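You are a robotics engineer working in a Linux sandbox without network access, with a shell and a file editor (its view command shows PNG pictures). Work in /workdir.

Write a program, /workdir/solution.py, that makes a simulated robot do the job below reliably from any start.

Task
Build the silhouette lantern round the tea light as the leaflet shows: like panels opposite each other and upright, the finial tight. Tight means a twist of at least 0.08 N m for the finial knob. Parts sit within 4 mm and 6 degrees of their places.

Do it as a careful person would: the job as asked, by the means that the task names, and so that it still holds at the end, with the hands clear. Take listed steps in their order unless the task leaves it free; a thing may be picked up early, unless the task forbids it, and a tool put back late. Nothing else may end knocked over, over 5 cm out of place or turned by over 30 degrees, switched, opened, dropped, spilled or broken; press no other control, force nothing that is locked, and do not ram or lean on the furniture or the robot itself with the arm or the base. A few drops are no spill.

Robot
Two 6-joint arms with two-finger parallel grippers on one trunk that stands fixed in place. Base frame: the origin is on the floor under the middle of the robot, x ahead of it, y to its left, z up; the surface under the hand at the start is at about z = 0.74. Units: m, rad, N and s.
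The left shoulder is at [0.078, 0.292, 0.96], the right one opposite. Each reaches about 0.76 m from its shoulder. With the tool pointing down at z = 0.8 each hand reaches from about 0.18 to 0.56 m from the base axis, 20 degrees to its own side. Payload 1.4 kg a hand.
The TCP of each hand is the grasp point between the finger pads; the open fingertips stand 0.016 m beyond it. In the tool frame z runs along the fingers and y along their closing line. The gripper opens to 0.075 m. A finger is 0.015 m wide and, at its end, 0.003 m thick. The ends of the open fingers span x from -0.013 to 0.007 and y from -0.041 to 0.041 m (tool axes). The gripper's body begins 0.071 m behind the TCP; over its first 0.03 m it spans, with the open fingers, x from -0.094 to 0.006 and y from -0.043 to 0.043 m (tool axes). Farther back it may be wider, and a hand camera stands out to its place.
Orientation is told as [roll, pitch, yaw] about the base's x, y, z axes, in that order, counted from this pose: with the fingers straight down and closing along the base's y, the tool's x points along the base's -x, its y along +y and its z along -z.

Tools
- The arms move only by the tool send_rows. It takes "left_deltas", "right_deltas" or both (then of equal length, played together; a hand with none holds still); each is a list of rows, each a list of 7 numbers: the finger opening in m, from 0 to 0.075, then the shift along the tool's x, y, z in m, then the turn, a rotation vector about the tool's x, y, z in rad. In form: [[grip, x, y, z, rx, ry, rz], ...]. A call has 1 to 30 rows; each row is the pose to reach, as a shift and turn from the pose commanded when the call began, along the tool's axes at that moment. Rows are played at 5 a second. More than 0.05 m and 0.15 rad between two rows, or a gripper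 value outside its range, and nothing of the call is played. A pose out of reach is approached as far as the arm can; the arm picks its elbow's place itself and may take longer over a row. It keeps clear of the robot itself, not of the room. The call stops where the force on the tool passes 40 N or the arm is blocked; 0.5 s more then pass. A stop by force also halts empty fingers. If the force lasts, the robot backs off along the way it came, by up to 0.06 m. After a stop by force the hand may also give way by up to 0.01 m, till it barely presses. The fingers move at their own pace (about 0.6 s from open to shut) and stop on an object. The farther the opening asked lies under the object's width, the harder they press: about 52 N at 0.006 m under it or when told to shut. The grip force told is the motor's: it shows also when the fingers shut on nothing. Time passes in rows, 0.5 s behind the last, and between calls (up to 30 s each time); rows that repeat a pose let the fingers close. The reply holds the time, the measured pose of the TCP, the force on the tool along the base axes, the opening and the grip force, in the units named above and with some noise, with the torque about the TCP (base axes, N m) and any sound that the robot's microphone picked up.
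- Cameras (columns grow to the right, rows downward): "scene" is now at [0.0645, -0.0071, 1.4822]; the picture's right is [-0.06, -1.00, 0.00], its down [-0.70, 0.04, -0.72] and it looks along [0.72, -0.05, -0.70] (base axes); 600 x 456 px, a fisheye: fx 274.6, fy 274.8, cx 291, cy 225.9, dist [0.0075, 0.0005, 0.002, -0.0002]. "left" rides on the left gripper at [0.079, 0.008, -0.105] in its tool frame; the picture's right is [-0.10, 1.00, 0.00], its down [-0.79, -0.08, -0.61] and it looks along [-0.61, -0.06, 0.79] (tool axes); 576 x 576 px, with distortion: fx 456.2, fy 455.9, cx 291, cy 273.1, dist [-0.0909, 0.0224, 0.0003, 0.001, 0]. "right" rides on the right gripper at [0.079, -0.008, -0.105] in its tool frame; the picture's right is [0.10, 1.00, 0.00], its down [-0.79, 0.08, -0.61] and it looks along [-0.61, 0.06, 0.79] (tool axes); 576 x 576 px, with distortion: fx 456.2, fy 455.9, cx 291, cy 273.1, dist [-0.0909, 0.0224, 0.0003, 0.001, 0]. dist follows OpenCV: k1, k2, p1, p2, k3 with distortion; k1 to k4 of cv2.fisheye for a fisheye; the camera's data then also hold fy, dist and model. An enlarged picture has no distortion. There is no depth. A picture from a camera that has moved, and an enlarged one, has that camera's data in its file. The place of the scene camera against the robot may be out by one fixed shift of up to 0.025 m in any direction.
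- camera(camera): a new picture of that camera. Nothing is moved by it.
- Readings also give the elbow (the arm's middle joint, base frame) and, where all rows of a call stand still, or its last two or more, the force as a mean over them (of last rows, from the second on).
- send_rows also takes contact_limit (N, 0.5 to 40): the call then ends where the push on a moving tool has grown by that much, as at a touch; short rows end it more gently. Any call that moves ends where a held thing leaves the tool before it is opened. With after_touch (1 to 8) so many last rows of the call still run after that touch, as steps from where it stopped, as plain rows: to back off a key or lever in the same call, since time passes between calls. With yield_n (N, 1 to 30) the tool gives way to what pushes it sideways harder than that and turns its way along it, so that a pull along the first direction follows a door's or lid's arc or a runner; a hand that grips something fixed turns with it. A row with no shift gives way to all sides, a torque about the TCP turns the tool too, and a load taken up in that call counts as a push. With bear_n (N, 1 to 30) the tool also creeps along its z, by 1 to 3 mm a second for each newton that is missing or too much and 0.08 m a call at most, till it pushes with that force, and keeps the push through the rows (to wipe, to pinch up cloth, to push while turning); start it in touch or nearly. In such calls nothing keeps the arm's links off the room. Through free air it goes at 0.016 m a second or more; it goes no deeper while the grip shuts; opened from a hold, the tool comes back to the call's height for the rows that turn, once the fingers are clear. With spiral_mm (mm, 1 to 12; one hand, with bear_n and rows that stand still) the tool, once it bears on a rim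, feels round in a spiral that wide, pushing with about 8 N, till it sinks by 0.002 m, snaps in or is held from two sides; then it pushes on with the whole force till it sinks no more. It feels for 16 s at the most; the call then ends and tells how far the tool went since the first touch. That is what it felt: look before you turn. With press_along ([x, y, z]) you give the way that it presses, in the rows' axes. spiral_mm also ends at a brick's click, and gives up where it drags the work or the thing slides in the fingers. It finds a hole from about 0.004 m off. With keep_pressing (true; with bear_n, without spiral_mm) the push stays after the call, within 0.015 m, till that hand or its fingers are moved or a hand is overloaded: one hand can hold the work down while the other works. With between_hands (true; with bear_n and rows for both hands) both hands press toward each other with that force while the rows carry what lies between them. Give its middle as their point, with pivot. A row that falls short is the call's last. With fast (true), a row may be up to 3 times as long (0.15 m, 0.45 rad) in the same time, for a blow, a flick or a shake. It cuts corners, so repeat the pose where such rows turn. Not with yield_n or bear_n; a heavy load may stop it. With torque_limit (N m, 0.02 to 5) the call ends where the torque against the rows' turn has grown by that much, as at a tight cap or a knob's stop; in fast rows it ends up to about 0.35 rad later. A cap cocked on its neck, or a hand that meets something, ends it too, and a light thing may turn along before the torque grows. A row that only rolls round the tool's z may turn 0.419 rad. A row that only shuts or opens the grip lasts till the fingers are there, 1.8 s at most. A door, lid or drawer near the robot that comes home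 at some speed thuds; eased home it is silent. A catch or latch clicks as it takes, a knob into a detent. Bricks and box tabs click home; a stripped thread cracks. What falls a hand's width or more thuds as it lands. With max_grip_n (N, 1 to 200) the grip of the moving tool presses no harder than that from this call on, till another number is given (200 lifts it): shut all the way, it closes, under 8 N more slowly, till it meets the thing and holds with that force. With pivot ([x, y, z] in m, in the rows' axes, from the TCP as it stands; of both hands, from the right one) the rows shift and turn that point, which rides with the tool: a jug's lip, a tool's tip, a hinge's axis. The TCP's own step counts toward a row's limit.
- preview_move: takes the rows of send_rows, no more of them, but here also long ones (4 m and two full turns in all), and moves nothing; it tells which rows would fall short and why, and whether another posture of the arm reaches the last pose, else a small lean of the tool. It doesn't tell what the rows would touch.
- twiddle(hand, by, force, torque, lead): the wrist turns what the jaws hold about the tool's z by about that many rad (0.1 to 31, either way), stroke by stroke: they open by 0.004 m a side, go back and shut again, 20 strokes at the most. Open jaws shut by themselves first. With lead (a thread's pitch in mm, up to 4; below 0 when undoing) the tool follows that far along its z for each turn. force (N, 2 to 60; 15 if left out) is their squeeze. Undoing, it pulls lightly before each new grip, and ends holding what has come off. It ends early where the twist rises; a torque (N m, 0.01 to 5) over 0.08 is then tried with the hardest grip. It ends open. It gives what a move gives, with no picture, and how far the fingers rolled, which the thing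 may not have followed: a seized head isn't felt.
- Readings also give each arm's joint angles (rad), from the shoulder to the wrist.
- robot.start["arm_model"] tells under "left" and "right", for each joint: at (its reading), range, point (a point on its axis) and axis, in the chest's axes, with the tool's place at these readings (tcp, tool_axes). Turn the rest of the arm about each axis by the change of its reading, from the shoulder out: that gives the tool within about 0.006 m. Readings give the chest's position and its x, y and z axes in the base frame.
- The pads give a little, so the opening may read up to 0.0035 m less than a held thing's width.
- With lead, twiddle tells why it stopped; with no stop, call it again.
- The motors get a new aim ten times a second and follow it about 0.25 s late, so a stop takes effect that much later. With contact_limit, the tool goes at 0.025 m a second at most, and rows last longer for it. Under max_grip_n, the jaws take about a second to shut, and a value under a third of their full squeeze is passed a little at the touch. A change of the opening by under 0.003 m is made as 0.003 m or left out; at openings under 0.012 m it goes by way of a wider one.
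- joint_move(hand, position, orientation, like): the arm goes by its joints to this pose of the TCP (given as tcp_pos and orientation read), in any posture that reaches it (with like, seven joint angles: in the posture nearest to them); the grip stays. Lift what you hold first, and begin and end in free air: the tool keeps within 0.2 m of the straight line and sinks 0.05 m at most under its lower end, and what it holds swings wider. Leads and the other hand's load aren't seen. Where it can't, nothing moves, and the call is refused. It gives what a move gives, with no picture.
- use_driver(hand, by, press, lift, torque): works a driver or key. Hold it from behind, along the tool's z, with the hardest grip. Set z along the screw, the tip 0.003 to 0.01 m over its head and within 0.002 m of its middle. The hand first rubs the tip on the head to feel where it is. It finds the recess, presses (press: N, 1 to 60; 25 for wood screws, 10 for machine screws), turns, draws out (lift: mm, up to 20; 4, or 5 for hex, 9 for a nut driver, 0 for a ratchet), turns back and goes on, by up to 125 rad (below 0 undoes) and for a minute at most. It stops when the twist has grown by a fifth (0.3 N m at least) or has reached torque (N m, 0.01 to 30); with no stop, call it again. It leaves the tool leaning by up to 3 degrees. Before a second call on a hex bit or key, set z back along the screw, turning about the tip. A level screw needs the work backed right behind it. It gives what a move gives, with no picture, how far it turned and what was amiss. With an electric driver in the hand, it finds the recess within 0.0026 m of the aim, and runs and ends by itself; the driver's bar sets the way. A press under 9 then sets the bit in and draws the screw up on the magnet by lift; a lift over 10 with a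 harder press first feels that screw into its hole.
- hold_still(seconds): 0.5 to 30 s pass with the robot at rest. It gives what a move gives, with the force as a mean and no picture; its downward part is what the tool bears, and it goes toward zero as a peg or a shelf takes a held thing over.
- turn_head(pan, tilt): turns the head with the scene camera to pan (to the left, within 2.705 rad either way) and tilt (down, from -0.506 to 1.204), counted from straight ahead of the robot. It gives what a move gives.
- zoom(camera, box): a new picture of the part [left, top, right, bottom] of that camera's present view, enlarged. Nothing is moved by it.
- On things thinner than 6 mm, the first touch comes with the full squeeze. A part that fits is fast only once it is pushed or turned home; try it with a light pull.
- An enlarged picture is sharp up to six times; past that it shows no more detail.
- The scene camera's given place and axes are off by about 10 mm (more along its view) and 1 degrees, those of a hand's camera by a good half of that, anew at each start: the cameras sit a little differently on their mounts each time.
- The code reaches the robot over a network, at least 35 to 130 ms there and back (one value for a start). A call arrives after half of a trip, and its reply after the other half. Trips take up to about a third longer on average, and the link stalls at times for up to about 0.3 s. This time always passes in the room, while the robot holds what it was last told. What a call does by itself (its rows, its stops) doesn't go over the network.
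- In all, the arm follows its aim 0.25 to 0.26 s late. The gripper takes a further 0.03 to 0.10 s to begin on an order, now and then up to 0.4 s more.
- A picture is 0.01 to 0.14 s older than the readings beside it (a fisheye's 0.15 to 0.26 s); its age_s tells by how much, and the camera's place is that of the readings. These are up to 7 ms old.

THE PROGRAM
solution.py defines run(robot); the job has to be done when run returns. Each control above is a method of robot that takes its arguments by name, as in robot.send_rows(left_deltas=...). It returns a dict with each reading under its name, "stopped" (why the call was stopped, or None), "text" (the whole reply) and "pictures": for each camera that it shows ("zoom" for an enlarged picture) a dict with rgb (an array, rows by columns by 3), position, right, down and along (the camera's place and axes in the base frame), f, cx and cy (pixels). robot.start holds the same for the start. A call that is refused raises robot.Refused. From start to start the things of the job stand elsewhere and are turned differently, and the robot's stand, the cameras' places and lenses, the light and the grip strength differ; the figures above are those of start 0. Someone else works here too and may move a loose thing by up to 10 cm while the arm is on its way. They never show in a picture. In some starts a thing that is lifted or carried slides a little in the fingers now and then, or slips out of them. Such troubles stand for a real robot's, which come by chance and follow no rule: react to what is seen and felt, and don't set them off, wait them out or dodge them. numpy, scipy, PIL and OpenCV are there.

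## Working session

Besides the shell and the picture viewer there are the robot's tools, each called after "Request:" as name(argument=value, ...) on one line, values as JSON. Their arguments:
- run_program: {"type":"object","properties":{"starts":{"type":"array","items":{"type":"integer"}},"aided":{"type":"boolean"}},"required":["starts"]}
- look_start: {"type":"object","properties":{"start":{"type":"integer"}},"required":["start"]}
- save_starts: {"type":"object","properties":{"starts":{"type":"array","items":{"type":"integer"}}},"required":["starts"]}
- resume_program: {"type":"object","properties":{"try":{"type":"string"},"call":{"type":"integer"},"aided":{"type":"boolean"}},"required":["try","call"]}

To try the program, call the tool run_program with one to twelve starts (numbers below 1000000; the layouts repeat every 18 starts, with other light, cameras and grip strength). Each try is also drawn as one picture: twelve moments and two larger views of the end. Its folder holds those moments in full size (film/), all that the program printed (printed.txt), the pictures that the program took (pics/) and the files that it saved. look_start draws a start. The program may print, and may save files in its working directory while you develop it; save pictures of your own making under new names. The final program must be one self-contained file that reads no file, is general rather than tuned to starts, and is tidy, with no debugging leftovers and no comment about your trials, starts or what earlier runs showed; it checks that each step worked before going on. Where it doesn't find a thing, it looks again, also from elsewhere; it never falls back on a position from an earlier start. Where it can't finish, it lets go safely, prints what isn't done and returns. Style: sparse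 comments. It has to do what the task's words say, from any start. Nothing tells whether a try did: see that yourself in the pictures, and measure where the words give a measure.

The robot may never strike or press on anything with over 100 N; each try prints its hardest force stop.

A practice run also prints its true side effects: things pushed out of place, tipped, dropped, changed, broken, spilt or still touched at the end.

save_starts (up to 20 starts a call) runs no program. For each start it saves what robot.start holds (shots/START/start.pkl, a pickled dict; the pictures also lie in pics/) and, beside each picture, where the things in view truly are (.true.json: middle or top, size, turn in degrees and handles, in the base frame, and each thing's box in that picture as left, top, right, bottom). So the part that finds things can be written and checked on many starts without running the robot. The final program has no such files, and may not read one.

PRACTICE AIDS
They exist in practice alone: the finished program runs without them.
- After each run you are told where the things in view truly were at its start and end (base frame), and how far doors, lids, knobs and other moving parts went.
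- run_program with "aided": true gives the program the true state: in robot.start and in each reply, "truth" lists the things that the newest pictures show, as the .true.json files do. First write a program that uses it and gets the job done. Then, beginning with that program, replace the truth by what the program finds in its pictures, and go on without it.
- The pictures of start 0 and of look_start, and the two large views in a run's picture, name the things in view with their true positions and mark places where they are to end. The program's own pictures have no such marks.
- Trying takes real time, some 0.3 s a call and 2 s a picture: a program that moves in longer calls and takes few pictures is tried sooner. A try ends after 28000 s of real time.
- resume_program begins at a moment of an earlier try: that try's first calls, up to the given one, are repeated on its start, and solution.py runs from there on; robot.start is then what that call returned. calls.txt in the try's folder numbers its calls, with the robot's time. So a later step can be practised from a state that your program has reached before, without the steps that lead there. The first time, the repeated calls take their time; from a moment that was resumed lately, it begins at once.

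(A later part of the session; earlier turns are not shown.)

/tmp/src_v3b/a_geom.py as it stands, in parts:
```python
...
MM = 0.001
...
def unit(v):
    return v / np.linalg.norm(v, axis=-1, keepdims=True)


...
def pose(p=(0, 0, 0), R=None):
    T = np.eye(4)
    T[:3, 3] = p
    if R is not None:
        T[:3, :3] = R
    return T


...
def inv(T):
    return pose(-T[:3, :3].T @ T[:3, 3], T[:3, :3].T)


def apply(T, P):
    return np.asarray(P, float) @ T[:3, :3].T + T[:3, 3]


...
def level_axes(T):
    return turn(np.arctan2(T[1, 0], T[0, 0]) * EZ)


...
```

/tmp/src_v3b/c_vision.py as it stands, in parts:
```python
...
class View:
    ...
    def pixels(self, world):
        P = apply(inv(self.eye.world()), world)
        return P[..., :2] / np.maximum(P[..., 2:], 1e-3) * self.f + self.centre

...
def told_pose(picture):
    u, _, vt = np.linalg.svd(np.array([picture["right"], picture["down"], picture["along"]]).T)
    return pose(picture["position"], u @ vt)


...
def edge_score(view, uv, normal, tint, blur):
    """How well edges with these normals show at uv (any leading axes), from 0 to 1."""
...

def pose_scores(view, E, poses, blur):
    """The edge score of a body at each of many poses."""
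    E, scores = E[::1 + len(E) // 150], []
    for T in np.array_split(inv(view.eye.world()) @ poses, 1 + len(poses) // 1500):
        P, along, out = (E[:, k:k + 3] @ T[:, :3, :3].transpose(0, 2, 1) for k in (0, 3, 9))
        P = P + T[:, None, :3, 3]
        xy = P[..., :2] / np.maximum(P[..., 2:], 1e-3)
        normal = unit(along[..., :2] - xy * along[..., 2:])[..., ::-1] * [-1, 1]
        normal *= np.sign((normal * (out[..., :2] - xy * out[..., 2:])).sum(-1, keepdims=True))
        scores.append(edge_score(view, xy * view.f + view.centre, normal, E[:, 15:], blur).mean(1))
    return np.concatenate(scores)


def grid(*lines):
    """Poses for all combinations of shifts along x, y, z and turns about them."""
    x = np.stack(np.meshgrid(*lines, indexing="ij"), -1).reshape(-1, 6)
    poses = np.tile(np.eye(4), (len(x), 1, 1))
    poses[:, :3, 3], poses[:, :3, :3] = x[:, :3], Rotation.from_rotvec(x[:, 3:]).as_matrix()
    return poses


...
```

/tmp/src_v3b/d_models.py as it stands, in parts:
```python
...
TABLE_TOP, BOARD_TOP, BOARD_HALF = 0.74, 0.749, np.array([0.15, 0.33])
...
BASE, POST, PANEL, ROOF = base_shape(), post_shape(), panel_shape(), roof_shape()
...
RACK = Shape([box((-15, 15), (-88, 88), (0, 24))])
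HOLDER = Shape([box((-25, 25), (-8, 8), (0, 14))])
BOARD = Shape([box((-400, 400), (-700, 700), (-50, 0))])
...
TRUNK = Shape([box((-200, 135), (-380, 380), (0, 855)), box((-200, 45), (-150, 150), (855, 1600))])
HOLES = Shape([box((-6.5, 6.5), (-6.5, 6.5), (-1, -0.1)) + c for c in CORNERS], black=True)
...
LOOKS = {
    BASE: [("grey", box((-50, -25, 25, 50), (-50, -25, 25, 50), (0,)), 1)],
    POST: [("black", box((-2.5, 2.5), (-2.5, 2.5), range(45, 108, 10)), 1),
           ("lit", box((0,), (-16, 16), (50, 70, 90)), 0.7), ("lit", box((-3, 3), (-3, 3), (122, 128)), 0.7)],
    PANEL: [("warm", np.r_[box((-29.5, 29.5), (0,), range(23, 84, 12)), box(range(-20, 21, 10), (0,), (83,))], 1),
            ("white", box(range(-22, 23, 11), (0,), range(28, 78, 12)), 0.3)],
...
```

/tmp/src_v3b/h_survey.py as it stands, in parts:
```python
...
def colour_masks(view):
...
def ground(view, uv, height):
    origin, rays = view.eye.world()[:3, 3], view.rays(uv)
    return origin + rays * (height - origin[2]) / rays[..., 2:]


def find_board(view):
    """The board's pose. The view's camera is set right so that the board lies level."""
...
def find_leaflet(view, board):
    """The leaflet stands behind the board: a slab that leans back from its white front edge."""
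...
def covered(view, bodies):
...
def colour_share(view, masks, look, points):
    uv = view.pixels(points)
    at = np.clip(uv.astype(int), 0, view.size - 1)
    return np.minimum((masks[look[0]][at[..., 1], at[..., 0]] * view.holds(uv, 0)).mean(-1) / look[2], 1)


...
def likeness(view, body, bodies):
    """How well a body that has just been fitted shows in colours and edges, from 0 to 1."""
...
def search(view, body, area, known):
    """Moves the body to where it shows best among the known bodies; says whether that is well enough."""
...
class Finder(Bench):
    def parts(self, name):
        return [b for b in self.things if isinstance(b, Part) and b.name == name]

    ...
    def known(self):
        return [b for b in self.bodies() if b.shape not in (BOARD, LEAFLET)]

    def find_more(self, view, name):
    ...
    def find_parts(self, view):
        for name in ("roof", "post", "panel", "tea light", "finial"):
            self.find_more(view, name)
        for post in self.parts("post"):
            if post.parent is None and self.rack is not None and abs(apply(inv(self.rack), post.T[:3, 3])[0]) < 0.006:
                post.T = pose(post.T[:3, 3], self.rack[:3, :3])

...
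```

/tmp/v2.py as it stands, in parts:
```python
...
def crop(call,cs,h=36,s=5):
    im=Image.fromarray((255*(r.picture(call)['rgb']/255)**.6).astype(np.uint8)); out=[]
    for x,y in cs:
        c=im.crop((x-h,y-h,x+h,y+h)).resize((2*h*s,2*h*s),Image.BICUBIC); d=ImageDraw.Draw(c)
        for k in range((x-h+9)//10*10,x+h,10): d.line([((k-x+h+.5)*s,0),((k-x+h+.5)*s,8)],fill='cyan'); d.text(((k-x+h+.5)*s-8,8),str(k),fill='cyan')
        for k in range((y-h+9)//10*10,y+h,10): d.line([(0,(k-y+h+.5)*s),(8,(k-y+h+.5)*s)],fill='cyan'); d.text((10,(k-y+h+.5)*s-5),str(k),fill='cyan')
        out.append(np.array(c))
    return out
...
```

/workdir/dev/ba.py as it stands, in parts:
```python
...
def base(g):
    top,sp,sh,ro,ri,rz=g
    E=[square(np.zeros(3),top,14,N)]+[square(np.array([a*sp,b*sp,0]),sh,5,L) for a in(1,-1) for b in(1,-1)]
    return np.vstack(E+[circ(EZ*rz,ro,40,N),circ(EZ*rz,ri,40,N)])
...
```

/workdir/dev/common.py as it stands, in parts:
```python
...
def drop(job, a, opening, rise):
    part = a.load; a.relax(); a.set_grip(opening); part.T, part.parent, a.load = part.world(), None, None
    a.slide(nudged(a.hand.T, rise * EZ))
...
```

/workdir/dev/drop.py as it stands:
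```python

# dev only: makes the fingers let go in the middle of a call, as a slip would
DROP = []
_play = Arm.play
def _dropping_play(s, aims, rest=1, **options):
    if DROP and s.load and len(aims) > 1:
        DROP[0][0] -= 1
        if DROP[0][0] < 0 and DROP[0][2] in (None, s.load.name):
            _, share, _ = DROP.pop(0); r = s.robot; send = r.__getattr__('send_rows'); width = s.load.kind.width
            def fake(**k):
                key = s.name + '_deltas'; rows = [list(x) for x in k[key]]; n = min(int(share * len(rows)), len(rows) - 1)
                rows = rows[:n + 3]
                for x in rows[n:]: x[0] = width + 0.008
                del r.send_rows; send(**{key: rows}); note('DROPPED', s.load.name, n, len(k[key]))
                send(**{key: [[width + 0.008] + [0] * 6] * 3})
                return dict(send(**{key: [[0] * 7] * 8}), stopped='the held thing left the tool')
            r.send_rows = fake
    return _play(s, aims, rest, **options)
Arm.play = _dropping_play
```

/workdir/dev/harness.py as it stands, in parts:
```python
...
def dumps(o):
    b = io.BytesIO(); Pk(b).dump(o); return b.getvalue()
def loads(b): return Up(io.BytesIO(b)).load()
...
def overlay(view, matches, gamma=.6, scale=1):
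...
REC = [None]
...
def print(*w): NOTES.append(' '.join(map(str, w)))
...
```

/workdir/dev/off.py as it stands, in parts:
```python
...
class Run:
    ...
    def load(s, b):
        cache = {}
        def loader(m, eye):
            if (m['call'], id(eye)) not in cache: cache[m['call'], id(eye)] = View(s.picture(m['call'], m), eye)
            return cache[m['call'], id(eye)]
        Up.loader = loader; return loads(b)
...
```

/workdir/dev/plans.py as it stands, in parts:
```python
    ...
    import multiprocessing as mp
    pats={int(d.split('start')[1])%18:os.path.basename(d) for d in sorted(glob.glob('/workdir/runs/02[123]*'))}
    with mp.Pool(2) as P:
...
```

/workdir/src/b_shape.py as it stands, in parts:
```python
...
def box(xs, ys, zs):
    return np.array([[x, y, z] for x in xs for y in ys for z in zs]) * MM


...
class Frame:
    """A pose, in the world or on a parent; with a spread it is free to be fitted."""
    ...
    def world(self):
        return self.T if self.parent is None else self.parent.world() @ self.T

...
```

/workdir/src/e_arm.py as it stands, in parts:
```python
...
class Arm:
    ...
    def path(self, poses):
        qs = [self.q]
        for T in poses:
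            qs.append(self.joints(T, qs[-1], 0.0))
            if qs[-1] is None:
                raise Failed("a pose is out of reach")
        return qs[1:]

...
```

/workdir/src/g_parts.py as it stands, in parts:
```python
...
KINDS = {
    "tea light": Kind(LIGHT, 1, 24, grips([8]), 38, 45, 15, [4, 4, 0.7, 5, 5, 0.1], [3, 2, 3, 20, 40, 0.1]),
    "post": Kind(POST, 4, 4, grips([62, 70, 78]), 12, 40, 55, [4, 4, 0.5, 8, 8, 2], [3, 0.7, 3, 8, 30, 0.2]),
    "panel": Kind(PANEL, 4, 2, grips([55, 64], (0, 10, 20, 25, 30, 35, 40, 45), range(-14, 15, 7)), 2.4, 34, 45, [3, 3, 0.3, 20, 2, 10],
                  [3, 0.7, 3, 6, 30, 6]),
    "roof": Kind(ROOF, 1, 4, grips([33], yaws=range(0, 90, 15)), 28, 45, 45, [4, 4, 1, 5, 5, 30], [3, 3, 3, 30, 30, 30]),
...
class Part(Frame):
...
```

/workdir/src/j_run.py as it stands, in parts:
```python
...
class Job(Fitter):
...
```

View /tmp/d0.png

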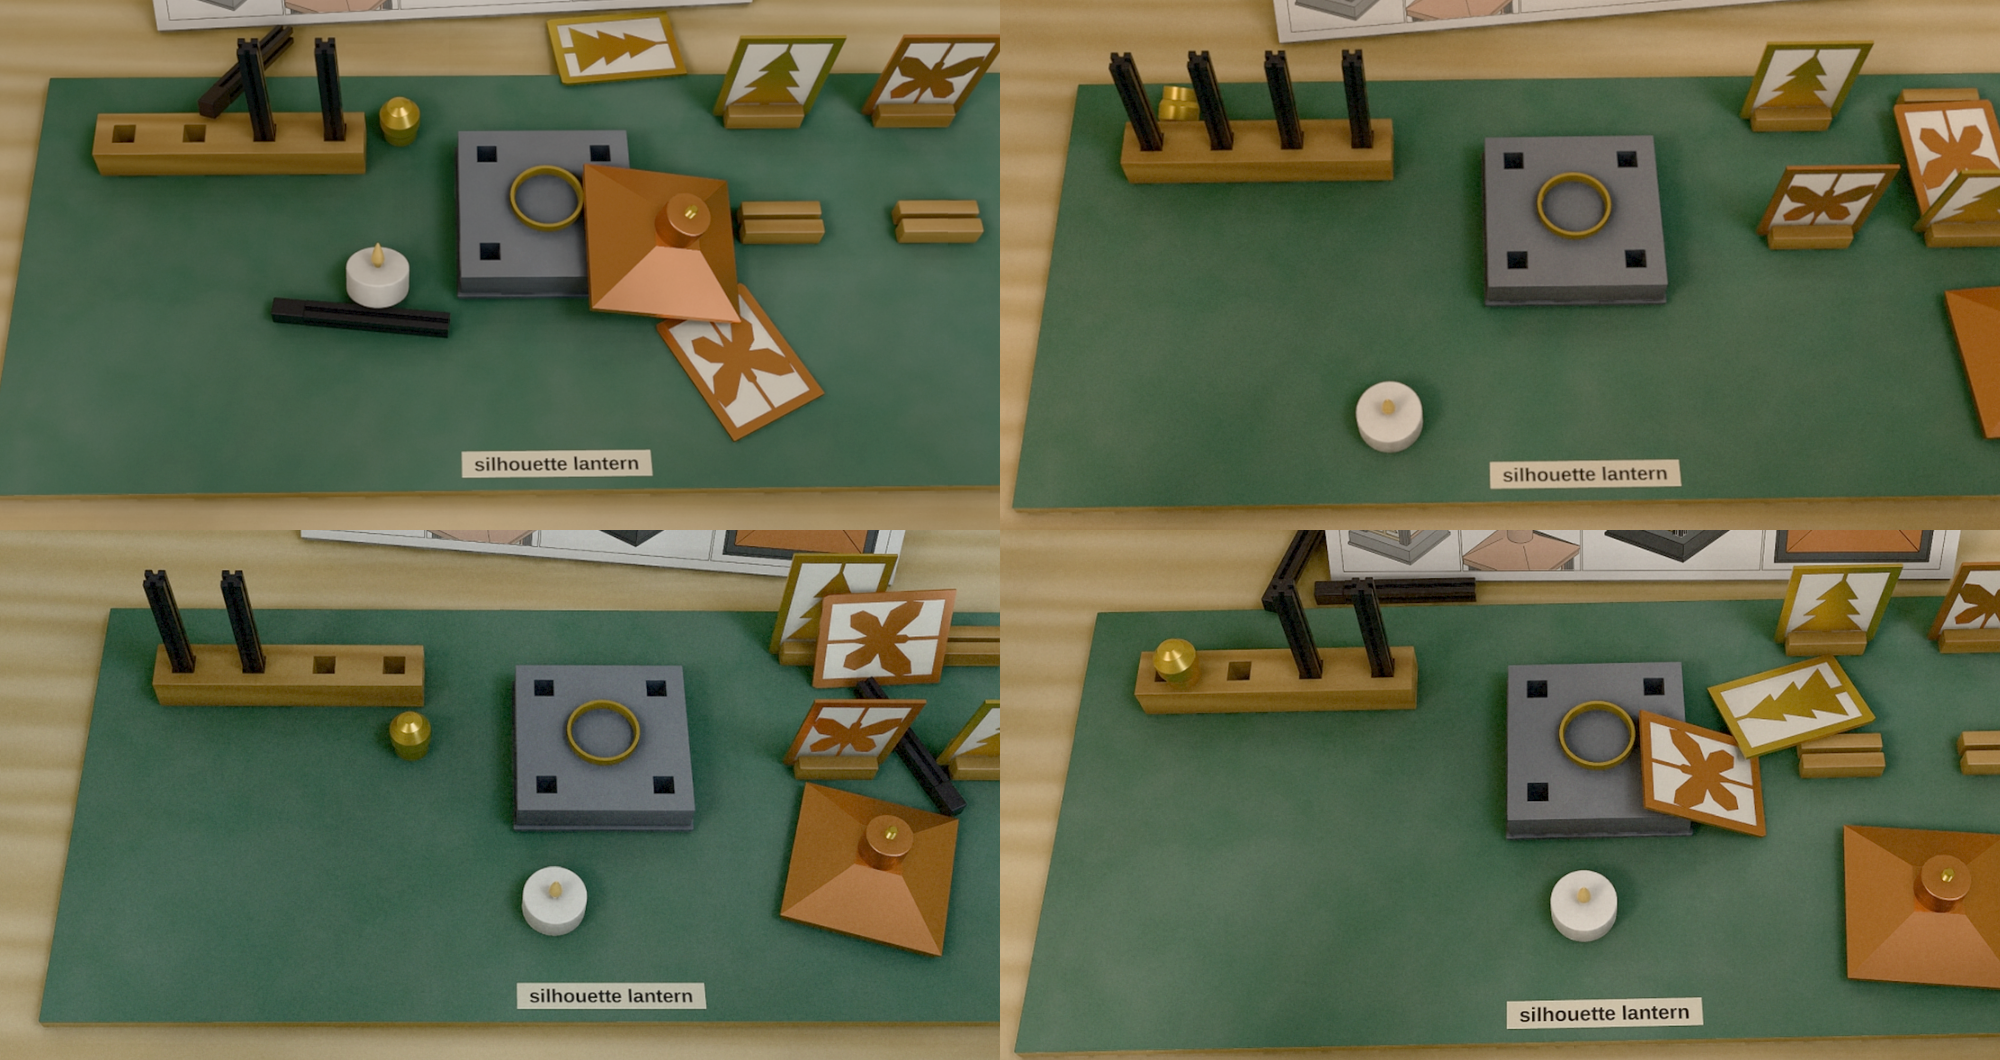

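View /tmp/d1.png

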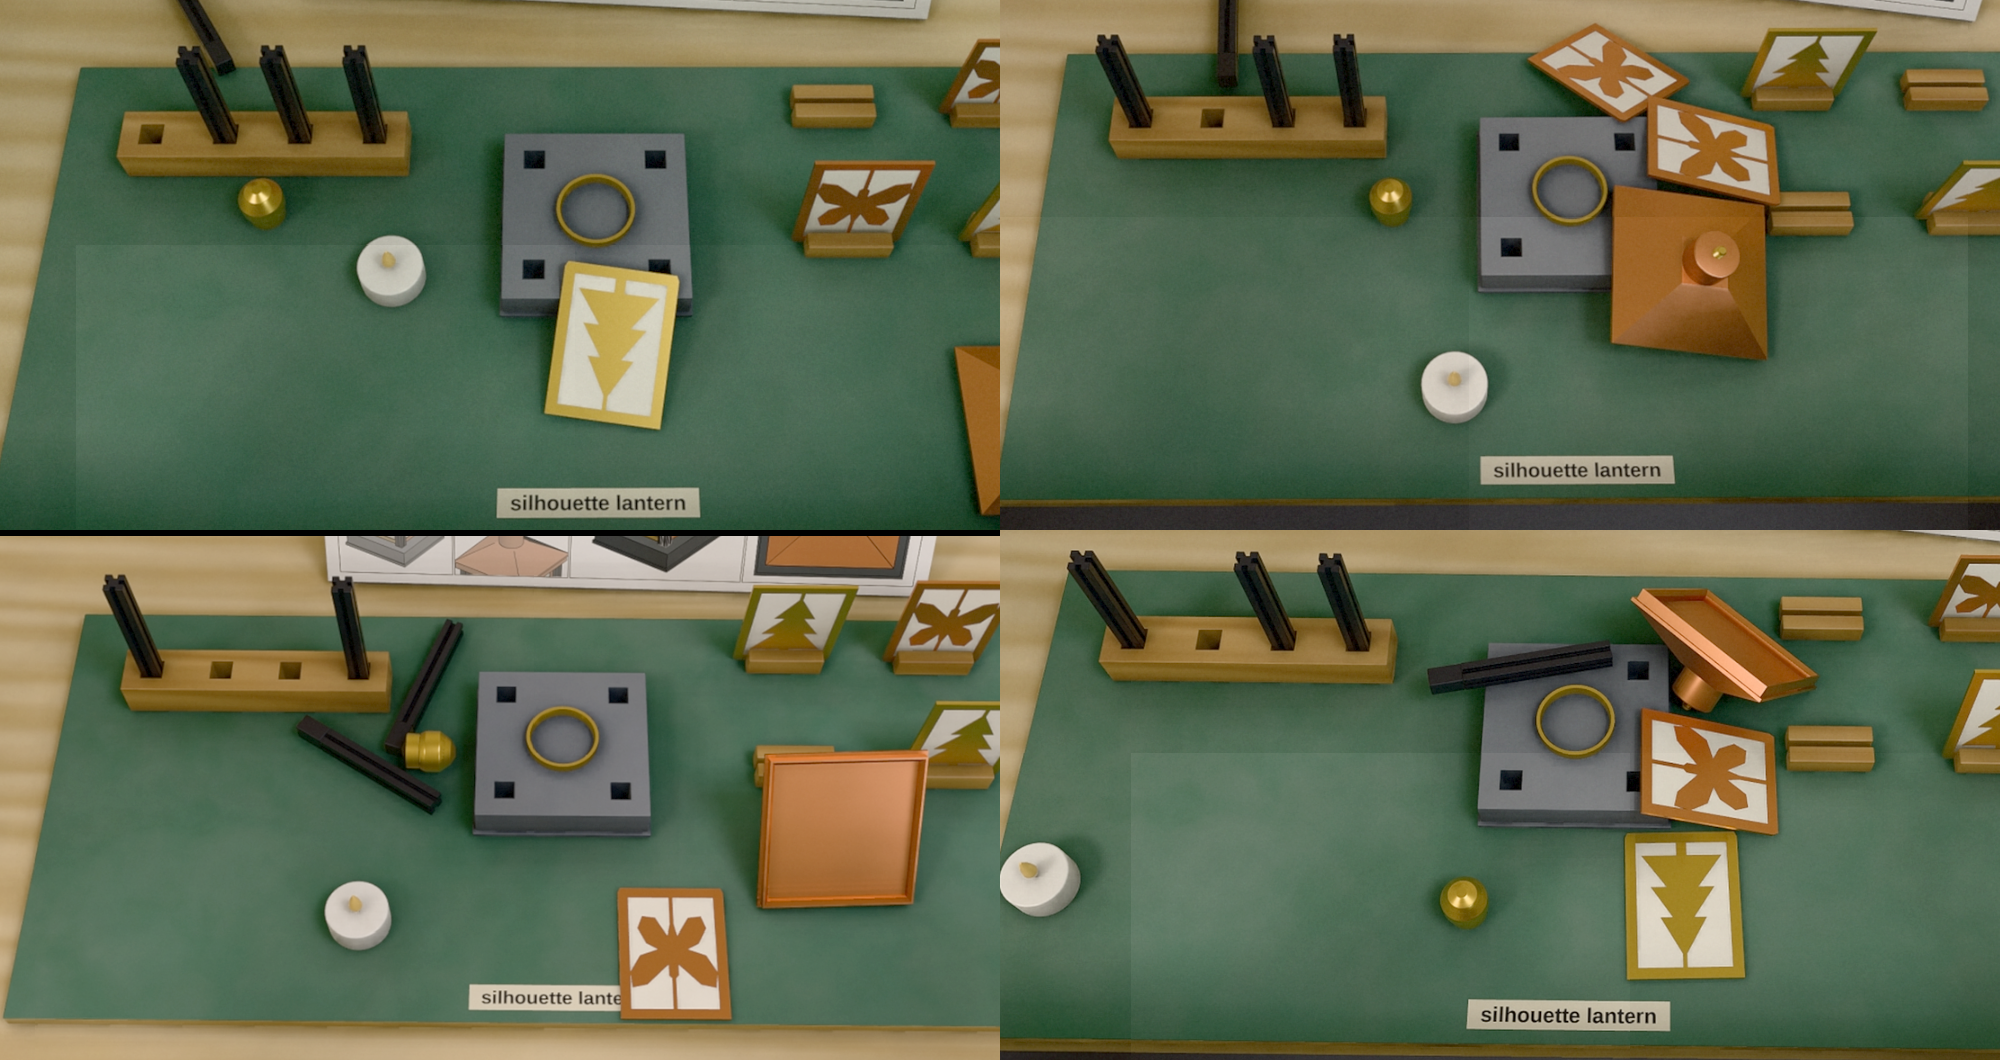

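```bash
cd /workdir
python3 - <<'E'
import sys; sys.path.insert(0,'/workdir')
from dev.ed import *
p='src/c_vision.py'
cut(p,'def pose_scores(','def grid(','''def placed_edge_score(view, P, along, out, tint, blur):
    """The same for samples of edges that are given in the camera's axes."""
    xy = P[..., :2] / np.maximum(P[..., 2:], 1e-3)
    normal = unit(along[..., :2] - xy * along[..., 2:])[..., ::-1] * [-1, 1]
    normal *= np.sign((normal * (out[..., :2] - xy * out[..., 2:])).sum(-1, keepdims=True))
    return edge_score(view, xy * view.f + view.centre, normal, tint, blur)


def pose_scores(view, E, poses, blur):
    """The mean score of a body's visible edges at each of many like poses."""
    E, scores = E[::1 + len(E) // 150], []
    for T in np.array_split(inv(view.eye.world()) @ poses, 1 + len(poses) // 1500):
        P, along, out = (E[:, k:k + 3] @ T[:, :3, :3].transpose(0, 2, 1) for k in (0, 3, 9))
        scores.append(placed_edge_score(view, P + T[:, None, :3, 3], along, out, E[:, 15:], blur).mean(1))
    return np.concatenate(scores)


def outline_scores(view, E, poses, blur):
    """The mean score of those edges that face the camera, at each of many poses that may be quite unlike."""
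    T = inv(view.eye.world()) @ poses
    origins = np.linalg.inv(T)[:, :3, 3]
    face, behind = (origins @ N.T - (E[:, :3] * N).sum(1) for N in (E[:, 6:9], E[:, 12:15]))
    i, k = np.nonzero((face > 0) & (behind <= 0))
    P, along, out = (np.einsum("nij,nj->ni", T[i, :3, :3], E[k, c:c + 3]) for c in (0, 3, 9))
    scores = placed_edge_score(view, P + T[i, :3, 3], along, out, E[k, 15:], blur)
    return np.bincount(i, scores, len(T)) / (np.bincount(i, minlength=len(T)) + 8)


''')
E
cat > /tmp/fall.py <<'E'
def key_masks(view, known):
    explained = covered(view, known)
    return {name: np.where(explained, 0.2 + 0.1 * mask, mask) for name, mask in colour_masks(view).items()}


def tumble(views, shape, known, centres, free_height, rng):
    """The pose, of any tilt, at which a shape shows best: many guesses round these centres improve at random,
    and the worst give way to the best."""
    corners, masks = np.vstack(shape.pieces), [key_masks(view, known) for view in views]
    middle, origin = (corners.min(0) + corners.max(0)) / 2, views[0].eye.world()[:3, 3]

    def rated(R, c, soft):
        height = -((corners - middle) @ R[:, 2].T).min(0)
        floor = np.clip(c[:, 2] - height, *free_height)
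        c = origin + (c - origin) * ((floor + height - origin[2]) / (c[:, 2] - origin[2]))[:, None]
        poses = np.tile(np.eye(4), (len(c), 1, 1))
        poses[:, :3, :3], poses[:, :3, 3] = R, c - R @ middle
        merit = 0
        for view, mask in zip(views, masks):
            share = np.prod([colour_share(view, mask, look, look[1] @ R.transpose(0, 2, 1) + poses[:, None, :3, 3])
                             for look in LOOKS[shape] if look[0] != "lit"], 0)
            blur = int(soft * MM * view.f / np.linalg.norm(centres[0] - view.eye.world()[:3, 3]) + 0.5)
            merit += share * (outline_scores(view, shape.edges[::2], poses, max(blur, 1)) if soft else 1)
        return R, c, poses, merit / len(views) * np.exp(-height / 0.25)

    R = Rotation.random(20000, rng).as_matrix()
    c = centres[rng.integers(len(centres), size=len(R))] + rng.normal(size=(len(R), 3)) * np.ptp(corners, axis=0).max() / 8
    R, c, poses, merit = rated(R, c, 0)
    for soft, count in STAGES:
        keep = np.argsort(-merit)[:count]
        keep = np.repeat(keep, 600 // count)
        R, c, poses, merit = rated(R[keep], c[keep], soft)
        for _ in range(STEPS):
            step = rng.normal(size=(len(R), 6)) * 10 ** rng.uniform(-1, 0, (len(R), 1)) * (rng.random((len(R), 6)) < 0.6)
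            new = rated(R @ Rotation.from_rotvec(0.3 * step[:, 3:]).as_matrix(), c + 0.008 * step[:, :3], soft)
            better = new[3] > merit
            for old, value in zip((R, c, poses, merit), new):
                old[better] = value[better]
    return poses[merit.argmax()], merit.max()
STAGES=((3,600),(3,200),(1.5,60),(0.8,20)); STEPS=10

def search_fallen(view, body, area, known):
    tall = [b for b in known if b.shape not in (BASE, RACK, HOLDER)]
    board, leaflet = area
    key = LOOKS[body.shape][body.shape is PANEL][0]
    uv = np.argwhere(ndi.binary_opening(colour_masks(view)[key] & ~ndi.binary_dilation(covered(view, tall), iterations=3), iterations=2))[:, ::-1]
    spots = ground(view, uv, BOARD_TOP + 0.01)
    behind = apply(inv(leaflet), spots)
    spots = spots[(np.abs(apply(inv(board), spots)[:, :2]) < BOARD_HALF + 0.11).all(1) & ((behind[:, 0] < -0.012) | (np.abs(behind[:, 1]) > 0.24))]
    if len(spots) < 30: return 0, 0
    body.T, merit = tumble([view], body.shape, tall, spots, (BOARD_TOP, BOARD_TOP), np.random.default_rng(SEED))
    body.spread = np.array([2, 2, 2, 50, 50, 50]) * MM
    body.m = rawfit([view], tall + [body], 0.002, [(view, body)]); body.spread = None
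    return merit, likeness(view, body, tall + [body])
SEED=0
E
cat > /tmp/t6.py <<'E'
from dev.off import *
exec(open('/tmp/fall.py').read())
def one(pat):
    r=Run(pat); out=[]
    fs=sorted(glob.glob(r.dir+'/pano*.png'),key=lambda f:int(f.split('pano')[1][:-4]))
    metas=[e[2]['pictures'] for e in r.log if e[0] in('zoom','camera')]
    # rebuild the first survey from the saved panoramas
    class Rob:
        start=r.log[0][2]
    lens=[m['scene'] for m in metas if 'scene' in m][0]; tile=[m['zoom'] for m in metas if 'zoom' in m][0]
    eye=told_pose(lens); P=apply(inv(eye),box((150,720),(-540,540),(750,))); low=(P[:,:2]/P[:,2:]).min(0)
    pic=lambda f:dict(tile,rgb=np.array(Image.open(f).convert('RGB')),f=1250.,cx=-low[0]*1250,cy=-low[1]*1250,call='pano')
    job=Job.__new__(Job); job.arms=[]; job.things=[]; job.trunk=Frame(np.eye(4),shape=TRUNK)
    view=View(pic(fs[0])); board=find_board(view); leaflet=find_leaflet(view,board); job.head,job.area=view.eye,(board,leaflet.T)
    class R0: n=0
    REC[0]=R0
    job.base=Frame(np.eye(4),shape=BASE); search(view,job.base,job.area,job.known())
    job.things=[job.base,Frame(np.eye(4),parent=job.base,shape=HOLES),Frame(board,shape=BOARD),leaflet]
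    for n in ('roof','post','panel'): job.find_more(view,n)
    job.things+=[Frame(pose(p.T[:3,3],level_axes(p.T)),shape=HOLDER) for p in job.parts('panel')]
    feet=np.array([p.T[:3,3] for p in job.parts('post')]); job.rack=pose(feet.mean(0)); job.things.append(Frame(job.rack,shape=RACK))
    job.things=[b for b in job.things if not isinstance(b,Part)]
    view=View(pic(fs[-1]),job.head); t=time.time(); job.find_parts(view)
    print(pat,'%.0fs'%(time.time()-t),[(p.name,round(p.quality,2)) for p in job.things if isinstance(p,Part)])
    pickle.dump((view.meta,fs[-1],dumps(job)),open('/tmp/%s.pkl'%pat,'wb'))
if __name__=='__main__':
    import multiprocessing as mp
    with mp.Pool(2) as Q: Q.map(one,['028_start%d'%k for k in range(100,108)])
E
PYTHONPATH=/workdir timeout 570 python3 /tmp/t6.py 2>&1 | sed 's/np.float64//g'
```

```text
   0 f0 found roof None 0.61 0.0 [ -96.8 -279.4  -26.1   -0.     0.    66.3]
   0 f0 found post None 0.73 0.0 [ 54.2 178.6 -26.1   1.6  -0.8  11.9]
   0 f0 found post None 0.72 0.0 [ 54.  223.8 -26.1   1.2  -0.1  34.6]
   0 f0 found post None 0.72 0.0 [ 54.4 133.5 -26.1   2.8  -0.6  19. ]
   0 f0 found post None 0.68 0.0 [ 53.8 269.1 -26.1   0.9  -0.2  51.4]
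   0 f0 found panel fir 0.79 0.95 [  86.9 -150.7  -26.3  -47.4  -47.5 1567.9]
   0 f0 found panel fir 0.76 0.98 [  -3.  -251.6  -26.2  -56.4  -56.5 1567.8]
   0 f0 found panel butterfly 0.75 0.003 [  -3.6 -151.1  -27.2  -48.2  -48.2 1565.6]
   0 f0 found panel butterfly 0.73 -0.0014 [  87.4 -251.3  -26.3  -47.8  -48.1 1564.5]
   0 f0 found roof None 0.62 0.0 [ -96.9 -279.5  -26.1    0.     0.    63.5]
   0 f0 found post None 0.73 0.0 [ 54.2 178.6 -26.1   1.4  -0.1  12.5]
   0 f0 found post None 0.72 0.0 [ 54.4 133.5 -26.1   2.9  -0.1  23.1]
   0 f0 found post None 0.7 0.0 [ 54.5 223.7 -26.1   1.6  -0.4  36.2]
   0 f0 found post None 0.62 0.0 [ 53.8 269.1 -26.1   1.3  -0.5  52.4]
   0 f0 found panel fir 0.78 0.96 [  87.5 -151.1  -27.3  -56.6  -56.6 1564.4]
   0 f0 found panel butterfly 0.76 -0.0329 [  -3.5 -151.4  -27.2  -58.   -58.  1565.6]
   0 f0 found panel fir 0.74 1.0 [  -2.6 -251.5  -25.7 -107.3 -107.  1572.9]
   0 f0 found tea light None 0.73 0.0 [-132.   113.1  -26.1    0.     0.    -2.8]
   0 f0 found finial None 0.46 0.0 [ 87.4 256.5 -26.1   0.    0.   -2.8]
028_start101 39s [('roof', (0.62)), ('post', (0.73)), ('post', (0.72)), ('post', (0.7)), ('post', (0.62)), ('panel', (0.78)), ('panel', (0.76)), ('panel', (0.74)), ('tea light', (0.73)), ('finial', (0.46))]
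   0 f0 found roof None 0.72 0.0 [-104.7 -191.   -26.1   -0.     0.    -0.7]
   0 f0 found post None 0.75 0.0 [ 54.3 178.7 -26.1   2.8   0.5  32.4]
   0 f0 found post None 0.74 0.0 [ 54.5 133.4 -26.1   0.6  -0.4  19.1]
   0 f0 found post None 0.7 0.0 [ 54.2 223.5 -26.1  -0.1  -0.2   3.8]
   0 f0 found post None 0.68 0.0 [ 54.2 268.5 -26.1  -2.   -1.4  -6.3]
   0 f0 found panel fir 0.8 0.97 [  87.3 -150.5  -26.3  -52.3  -52.2 1570.2]
   0 f0 found panel butterfly 0.79 0.0177 [  -3.5 -150.7  -26.3  -54.1  -54.1 1569.2]
   0 f0 found panel fir 0.78 0.98 [  -2.5 -251.2  -26.2  -60.3  -60.4 1568.1]
   0 f0 found panel butterfly 0.75 0.0016 [  87.9 -251.   -27.2  -48.1  -48.5 1568.8]
   0 f0 found roof None 0.73 0.0 [-105.2 -190.3  -26.1   -0.     0.  1478.5]
   0 f0 found post None 0.66 0.0 [ 54.6 133.4 -26.1   1.4  -0.5  18. ]
   0 f0 found post None 0.62 0.0 [ 54.3 178.5 -26.1   0.9  -0.3  38.1]
   0 f0 found panel butterfly 0.75 -0.007 [  87.6 -250.7  -26.2  -62.8  -62.7 1570.2]
   0 f0 found panel fir 0.74 1.02 [  89.8 -151.2  -26.1  -71.5  -72.7 1551.7]
   0 f0 found tea light None 0.71 0.0 [-103.     9.9  -26.1    0.     0.    -4.1]
028_start103 26s [('roof', (0.73)), ('post', (0.66)), ('post', (0.62)), ('panel', (0.75)), ('panel', (0.74)), ('tea light', (0.71))]
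   0 f0 found roof None 0.71 0.0 [ -85.  -164.8  -26.1   -0.     0.  1352. ]
   0 f0 found post None 0.74 0.0 [  55.3  133.5  -26.1    1.5   -1.5 1571.9]
   0 f0 found post None 0.73 0.0 [ 55.2 178.8 -26.1   1.7  -0.   23.8]
   0 f0 found post None 0.7 0.0 [  55.   224.   -26.1    2.9   -2.2 1613.3]
   0 f0 found post None 0.7 0.0 [  55.1  269.   -26.1    1.1   -0.8 1585.1]
   0 f0 found panel fir 0.8 0.96 [  86.5 -150.8  -26.4  -48.6  -48.8 1566.2]
   0 f0 found panel butterfly 0.77 0.0043 [  -4.  -151.1  -27.2  -46.9  -46.7 1564.8]
   0 f0 found panel fir 0.77 0.98 [  -3.6 -251.4  -26.2  -53.6  -53.4 1573.2]
   0 f0 found panel butterfly 0.75 0.0017 [  86.5 -251.1  -26.3  -47.9  -47.6 1572.8]
   0 f0 found post None 0.74 0.0 [  55.5  133.5  -26.1    2.5   -2.2 1572.3]
   0 f0 found post None 0.73 0.0 [  54.8  179.4  -26.1    1.7   -1.2 1600.2]
   0 f0 found post None 0.71 0.0 [  55.4  268.9  -26.1    0.5   -0.7 1583.8]
   0 f0 found panel fir 0.79 0.96 [  87.4 -150.6  -26.2  -70.1  -70.1 1569.3]
   0 f0 found panel fir 0.78 1.0 [  -3.1 -251.1  -26.1  -74.2  -74.5 1565.8]
   0 f0 found tea light None 0.73 0.0 [-118.    70.   -26.1    0.     0.    -2.2]
   0 f0 found finial None 0.65 0.0 [  1.6 109.7 -26.1   0.    0.   -2.2]
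028_start105 23s [('post', (0.74)), ('post', (0.73)), ('post', (0.71)), ('panel', (0.79)), ('panel', (0.78)), ('tea light', (0.73)), ('finial', (0.65))]
   0 f0 found roof None 0.7 0.0 [ -83.6 -155.1  -26.1   -0.     0.   -96.4]
   0 f0 found post None 0.74 0.0 [ 55.  177.9 -26.1  -0.7  -0.1  44.8]
   0 f0 found post None 0.73 0.0 [ 55.1 132.7 -26.1  -1.7  -0.7  16.5]
   0 f0 found post None 0.71 0.0 [  55.1  223.   -26.1   -0.8   -1.2 1631.3]
   0 f0 found post None 0.67 0.0 [ 55.2 267.7 -26.1  -2.8  -1.5  37. ]
   0 f0 found panel butterfly 0.86 0.0003 [  -4.5 -150.8  -26.3  -54.9  -48.7 1569.2]
   0 f0 found panel fir 0.79 0.97 [  86.4 -151.3  -26.5  -40.   -40.8 1560.1]
   0 f0 found panel fir 0.78 0.99 [  -4.5 -251.2  -26.3  -53.8  -53.7 1572.3]
   0 f0 found panel butterfly 0.74 -0.0022 [  86.5 -252.1  -27.2  -45.6  -42.5 1569.7]
   0 f0 found post None 0.74 0.0 [ 55.1 132.7 -26.1  -2.   -0.9  17. ]
   0 f0 found post None 0.69 0.0 [ 55.5 267.8 -26.1  -2.7  -2.7  37. ]
   0 f0 found panel fir 0.76 0.96 [  86.9 -149.7  -25.8 -102.2 -101.8 1571.9]
   0 f0 found panel butterfly 0.75 -0.0129 [  86.1 -251.6  -26.2  -56.5  -56.5 1571.2]
   0 f0 found panel fir 0.68 0.99 [  -4.1 -251.1  -26.1  -66.9  -66.8 1571.2]
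   0 f0 found tea light None 0.72 0.0 [-115.7  123.7  -26.1    0.     0.     4.1]
   0 f0 found finial None 0.45 0.0 [ -1.6  83.2 -26.1   0.    0.    4.1]
028_start106 26s [('post', (0.74)), ('post', (0.69)), ('panel', (0.76)), ('panel', (0.75)), ('panel', (0.68)), ('tea light', (0.72)), ('finial', (0.45))]
   0 f0 found roof None 0.63 0.0 [ -79.3 -228.1  -26.1   -0.     0.    92.6]
   0 f0 found post None 0.74 0.0 [ 54.6 133.7 -26.1   4.1  -0.1  14.5]
   0 f0 found post None 0.73 0.0 [ 54.1 223.8 -26.1   1.    0.2  29.6]
   0 f0 found post None 0.73 0.0 [ 54.4 178.6 -26.1   0.6  -0.2   9.8]
   0 f0 found post None 0.72 0.0 [ 54.  268.9 -26.1   0.9  -0.3  38.1]
   0 f0 found panel fir 0.77 0.99 [  -3.1 -251.1  -26.3  -54.8  -54.8 1568.8]
   0 f0 found panel butterfly 0.76 0.0006 [  -3.6 -150.7  -26.3  -53.1  -53.1 1569.9]
   0 f0 found panel fir 0.75 0.97 [  87.3 -150.6  -26.4  -49.6  -49.6 1569.7]
   0 f0 found panel butterfly 0.75 0.0038 [  87.6 -251.2  -27.2  -44.8  -44.5 1562.4]
   0 f0 found post None 0.73 0.0 [  54.7  133.8  -26.1    3.2   -3.4 1588. ]
   0 f0 found post None 0.5 0.0 [ 54.7 180.  -26.1   1.9  -0.3 180.7]
   0 f0 found panel fir 0.81 0.99 [  88.1 -150.8  -27.4  -66.1  -66.2 1566.7]
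   0 f0 found panel butterfly 0.74 0.0192 [  87.7 -250.9  -26.2  -68.   -68.3 1565.1]
   0 f0 found tea light None 0.64 0.0 [-45.6 105.4 -28.6  22.5 322.3  -7.5]
   0 f0 found finial None 0.67 0.0 [ 72.2  92.1 -26.1   0.    0.   -2.5]
028_start100 29s [('post', (0.73)), ('post', (0.5)), ('panel', (0.81)), ('panel', (0.74)), ('tea light', (0.64)), ('finial', (0.67))]
   0 f0 found roof None 0.71 0.0 [ -83.1 -162.3  -26.    -0.     0.  1292.3]
   0 f0 found post None 0.75 0.0 [ 54.2 268.1 -26.1   0.9  -0.1  26.4]
   0 f0 found post None 0.75 0.0 [  54.6  133.   -26.1    1.2   -1.9 1585.2]
   0 f0 found post None 0.73 0.0 [ 54.4 223.  -26.1   0.5  -0.8  24.1]
   0 f0 found post None 0.73 0.0 [ 54.6 177.8 -26.1  -0.6  -1.5   3.1]
   0 f0 found panel fir 0.79 0.97 [  86.6 -150.6  -26.3  -48.2  -47.9 1572.9]
   0 f0 found panel fir 0.78 0.99 [  -3.6 -251.   -26.3  -52.6  -52.5 1570.4]
   0 f0 found panel butterfly 0.77 -0.0029 [  -4.1 -150.5  -26.3  -50.3  -50.2 1571.2]
   0 f0 found panel butterfly 0.77 0.0225 [  86.7 -251.1  -26.3  -48.3  -48.3 1570.4]
   0 f0 found roof None 0.71 0.0 [ -83.1 -162.4  -26.     0.     0.  -277.8]
   0 f0 found post None 0.74 0.0 [ 54.3 222.9 -26.1  -0.1  -0.6  19.3]
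   0 f0 found post None 0.74 0.0 [ 54.2 268.  -26.1   0.5  -0.3  29.3]
   0 f0 found panel fir 0.77 0.99 [  -3.1 -250.5  -25.7 -105.3 -105.2 1569.5]
   0 f0 found panel fir 0.69 0.57 [  85.4 -151.1  -25.9   95.6   95.2 1576. ]
   0 f0 found panel butterfly 0.78 -0.0019 [  -3.7 -150.4  -25.8 -101.6 -101.6 1568.8]
   0 f0 found tea light None 0.72 0.0 [-107.7   32.1  -26.1    0.     0.     0.1]
   0 f0 found finial None 0.64 0.0 [  7.9 121.  -26.1   0.    0.    0.1]
028_start102 33s [('roof', (0.71)), ('post', (0.74)), ('post', (0.74)), ('panel', (0.77)), ('panel', (0.69)), ('panel', (0.78)), ('tea light', (0.72)), ('finial', (0.64))]
   0 f0 found roof None 0.72 0.0 [-104.7 -190.7  -26.1   -0.     0.     0.2]
   0 f0 found post None 0.74 0.0 [ 54.6 133.1 -26.1  -1.1  -1.5  34.7]
   0 f0 found post None 0.69 0.0 [ 54.4 267.6 -26.1  -4.8  -3.4   7.1]
   0 f0 found post None 0.68 0.0 [ 54.4 222.8 -26.1  -3.3  -1.8  14.9]
   0 f0 found post None 0.67 0.0 [ 54.4 178.1 -26.1  -0.6  -0.5  39.3]
   0 f0 found panel fir 0.83 0.97 [  86.4 -150.6  -26.4  -45.9  -45.9 1568.9]
   0 f0 found panel fir 0.77 0.97 [  -3.6 -251.2  -26.3  -51.1  -50.9 1572.8]
   0 f0 found panel butterfly 0.76 0.003 [  -4.  -150.8  -27.2  -46.   -46.  1568.1]
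   0 f0 found panel butterfly 0.76 0.0013 [  86.7 -251.1  -26.3  -45.6  -45.5 1571.3]
   0 f0 found roof None 0.66 0.0 [-124.3 -253.8  -26.1   -0.     0.    12. ]
   0 f0 found post None 0.74 0.0 [  54.6  132.9  -26.1   -2.1    0.7 1600.9]
   0 f0 found post None 0.7 0.0 [ 54.4 178.1 -26.1  -0.2  -0.4  32.1]
   0 f0 found post None 0.68 0.0 [ 53.8 222.8 -26.1  -3.2  -1.8   5. ]
   0 f0 found panel butterfly 0.81 0.0055 [  -4.1 -150.6  -26.4   39.4   39.6 1568.1]
   0 f0 found panel fir 0.78 0.97 [  -3.2 -251.1  -26.2  -61.5  -61.6 1568. ]
   0 f0 found panel butterfly 0.73 0.0007 [  87.4 -251.2  -26.3  -57.4  -57.4 1569.2]
   0 f0 found tea light None 0.68 0.0 [-29.8 119.2 -26.1  -0.    0.   -1.1]
   0 f0 found finial None 0.6 0.0 [ 13.  198.3 -26.1  -0.    0.   -1.1]
028_start104 30s [('roof', (0.66)), ('post', (0.74)), ('post', (0.7)), ('post', (0.68)), ('panel', (0.81)), ('panel', (0.78)), ('panel', (0.73)), ('tea light', (0.68)), ('finial', (0.6))]
   0 f0 found roof None 0.72 0.0 [ -81.7 -216.5  -26.1   -0.     0.  1509.9]
   0 f0 found post None 0.73 0.0 [ 56.1 223.3 -26.1  -0.3  -1.4  -4.9]
   0 f0 found post None 0.73 0.0 [ 55.7 133.  -26.1   0.3  -0.6   3.3]
   0 f0 found post None 0.71 0.0 [ 55.9 178.  -26.1  -0.4  -1.1  -9.4]
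   0 f0 found post None 0.7 0.0 [ 56.1 268.2 -26.1  -1.6  -1.4 -10. ]
   0 f0 found panel fir 0.84 0.97 [  86.  -151.   -26.3  -48.4  -48.3 1571.3]
   0 f0 found panel butterfly 0.82 -0.0074 [  -4.8 -150.7  -26.3  -48.9  -48.8 1571.5]
   0 f0 found panel butterfly 0.77 -0.006 [  86.  -251.7  -27.2  -46.1  -45.6 1569.4]
   0 f0 found panel fir 0.76 0.97 [  -4.7 -251.1  -26.3  -52.4  -52.3 1572.5]
   0 f0 found post None 0.73 0.0 [ 55.7 133.  -26.1   0.5  -0.6   4.2]
   0 f0 found post None 0.71 0.0 [ 56.2 268.3 -26.1  -1.3  -1.5  -7. ]
   0 f0 found post None 0.71 0.0 [ 56.5 178.1 -26.1  -0.7  -1.1  -0.7]
   0 f0 found panel fir 0.8 0.97 [  -6.2 -250.9  -25.8   96.8   96.6 1569.9]
   0 f0 found panel butterfly 0.54 0.3 [ -99.2  -62.3  -26.1   72.9   73.5 1669.7]
   0 f0 found panel butterfly 0.77 -0.0029 [  86.  -251.4  -26.2  -64.9  -64.7 1571.7]
   0 f0 found panel butterfly 0.46 0.95 [ -12.6  -89.4  -25.2 -194.7 -110.7 1071. ]
   0 f0 found tea light None 0.7 0.0 [-92.7 299.5 -26.1  -0.    0.    3.7]
   0 f0 found finial None 0.74 0.0 [-105.7   59.1  -26.1   -0.     0.     3.7]
028_start107 28s [('post', (0.73)), ('post', (0.71)), ('post', (0.71)), ('panel', (0.8)), ('panel', (0.54)), ('panel', (0.77)), ('panel', (0.46)), ('tea light', (0.7)), ('finial', (0.74))]
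```

```bash
cd /workdir && cat > /tmp/t7.py <<'E'
from dev.off import *
exec(open('/tmp/fall.py').read())
def one(pat):
    meta,f,b=pickle.load(open('/tmp/%s.pkl'%pat,'rb')); job=loads(b)
    view=View(dict(meta,rgb=np.array(Image.open(f).convert('RGB'))),job.head)
    job.things=[b for b in job.things if not isinstance(b,Part) or b.quality>=.6]; ms=[]; out=[]
    for name in ('roof','panel','post','tea light','finial'):
        while len(job.parts(name))<KINDS[name].count:
            part=Part(name,np.eye(4)); t=time.time(); merit,like=search_fallen(view,part,job.area,job.known())
            out.append('%s %.2f %.2f t%d %.0fs'%(name,merit,like,np.degrees(np.arccos(part.T[2,2])),time.time()-t))
            if like<.3: break
            job.things.append(part); ms+=part.m
    print(pat[-3:],' | '.join(out),flush=True)
    im=overlay(view,ms,.65); c=view.pixels(job.base.T[:3,3]).astype(int)
    return np.array(Image.fromarray(im).crop((c[0]-480,c[1]-250,c[0]+520,c[1]+280)))
if __name__=='__main__':
    import multiprocessing as mp
    with mp.Pool(2) as Q: ims=Q.map(one,['028_start%d'%k for k in range(100,108)],1)
    for k in range(2): Image.fromarray(np.vstack([np.hstack(ims[4*k+2*j:4*k+2*j+2]) for j in range(2)])).save('/tmp/d%d.png'%k)
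E
PYTHONPATH=/workdir timeout 570 python3 /tmp/t7.py 2>&1 | tail -20
```

```text
101 panel 0.50 0.71 t101 5s | finial 0.49 0.49 t139 3s
102 panel 0.30 0.44 t145 4s | post 0.46 0.61 t146 2s | post 0.41 0.44 t85 1s
100 roof 0.48 0.68 t15 7s | panel 0.67 0.72 t87 4s | panel 0.66 0.77 t91 3s | post 0.55 0.67 t91 1s | post 0.52 0.72 t138 1s | post 0.50 0.60 t107 2s
104 panel 0.63 0.67 t74 4s | post 0.50 0.67 t62 1s
103 panel 0.71 0.76 t89 3s | panel 0.59 0.72 t120 3s | post 0.61 0.81 t109 1s | post 0.41 0.51 t119 1s | finial 0.48 0.52 t139 4s
105 roof 0.46 0.62 t158 6s | panel 0.56 0.76 t77 3s | panel 0.57 0.70 t75 4s | post 0.40 0.45 t89 1s
106 roof 0.48 0.65 t147 6s | panel 0.73 0.81 t89 3s | post 0.59 0.73 t96 1s | post 0.49 0.71 t115 2s | finial 0.50 0.47 t153 3s
107 roof 0.54 0.66 t131 5s | panel 0.75 0.88 t89 1s | panel 0.67 0.75 t112 1s | post 0.51 0.77 t88 1s
```

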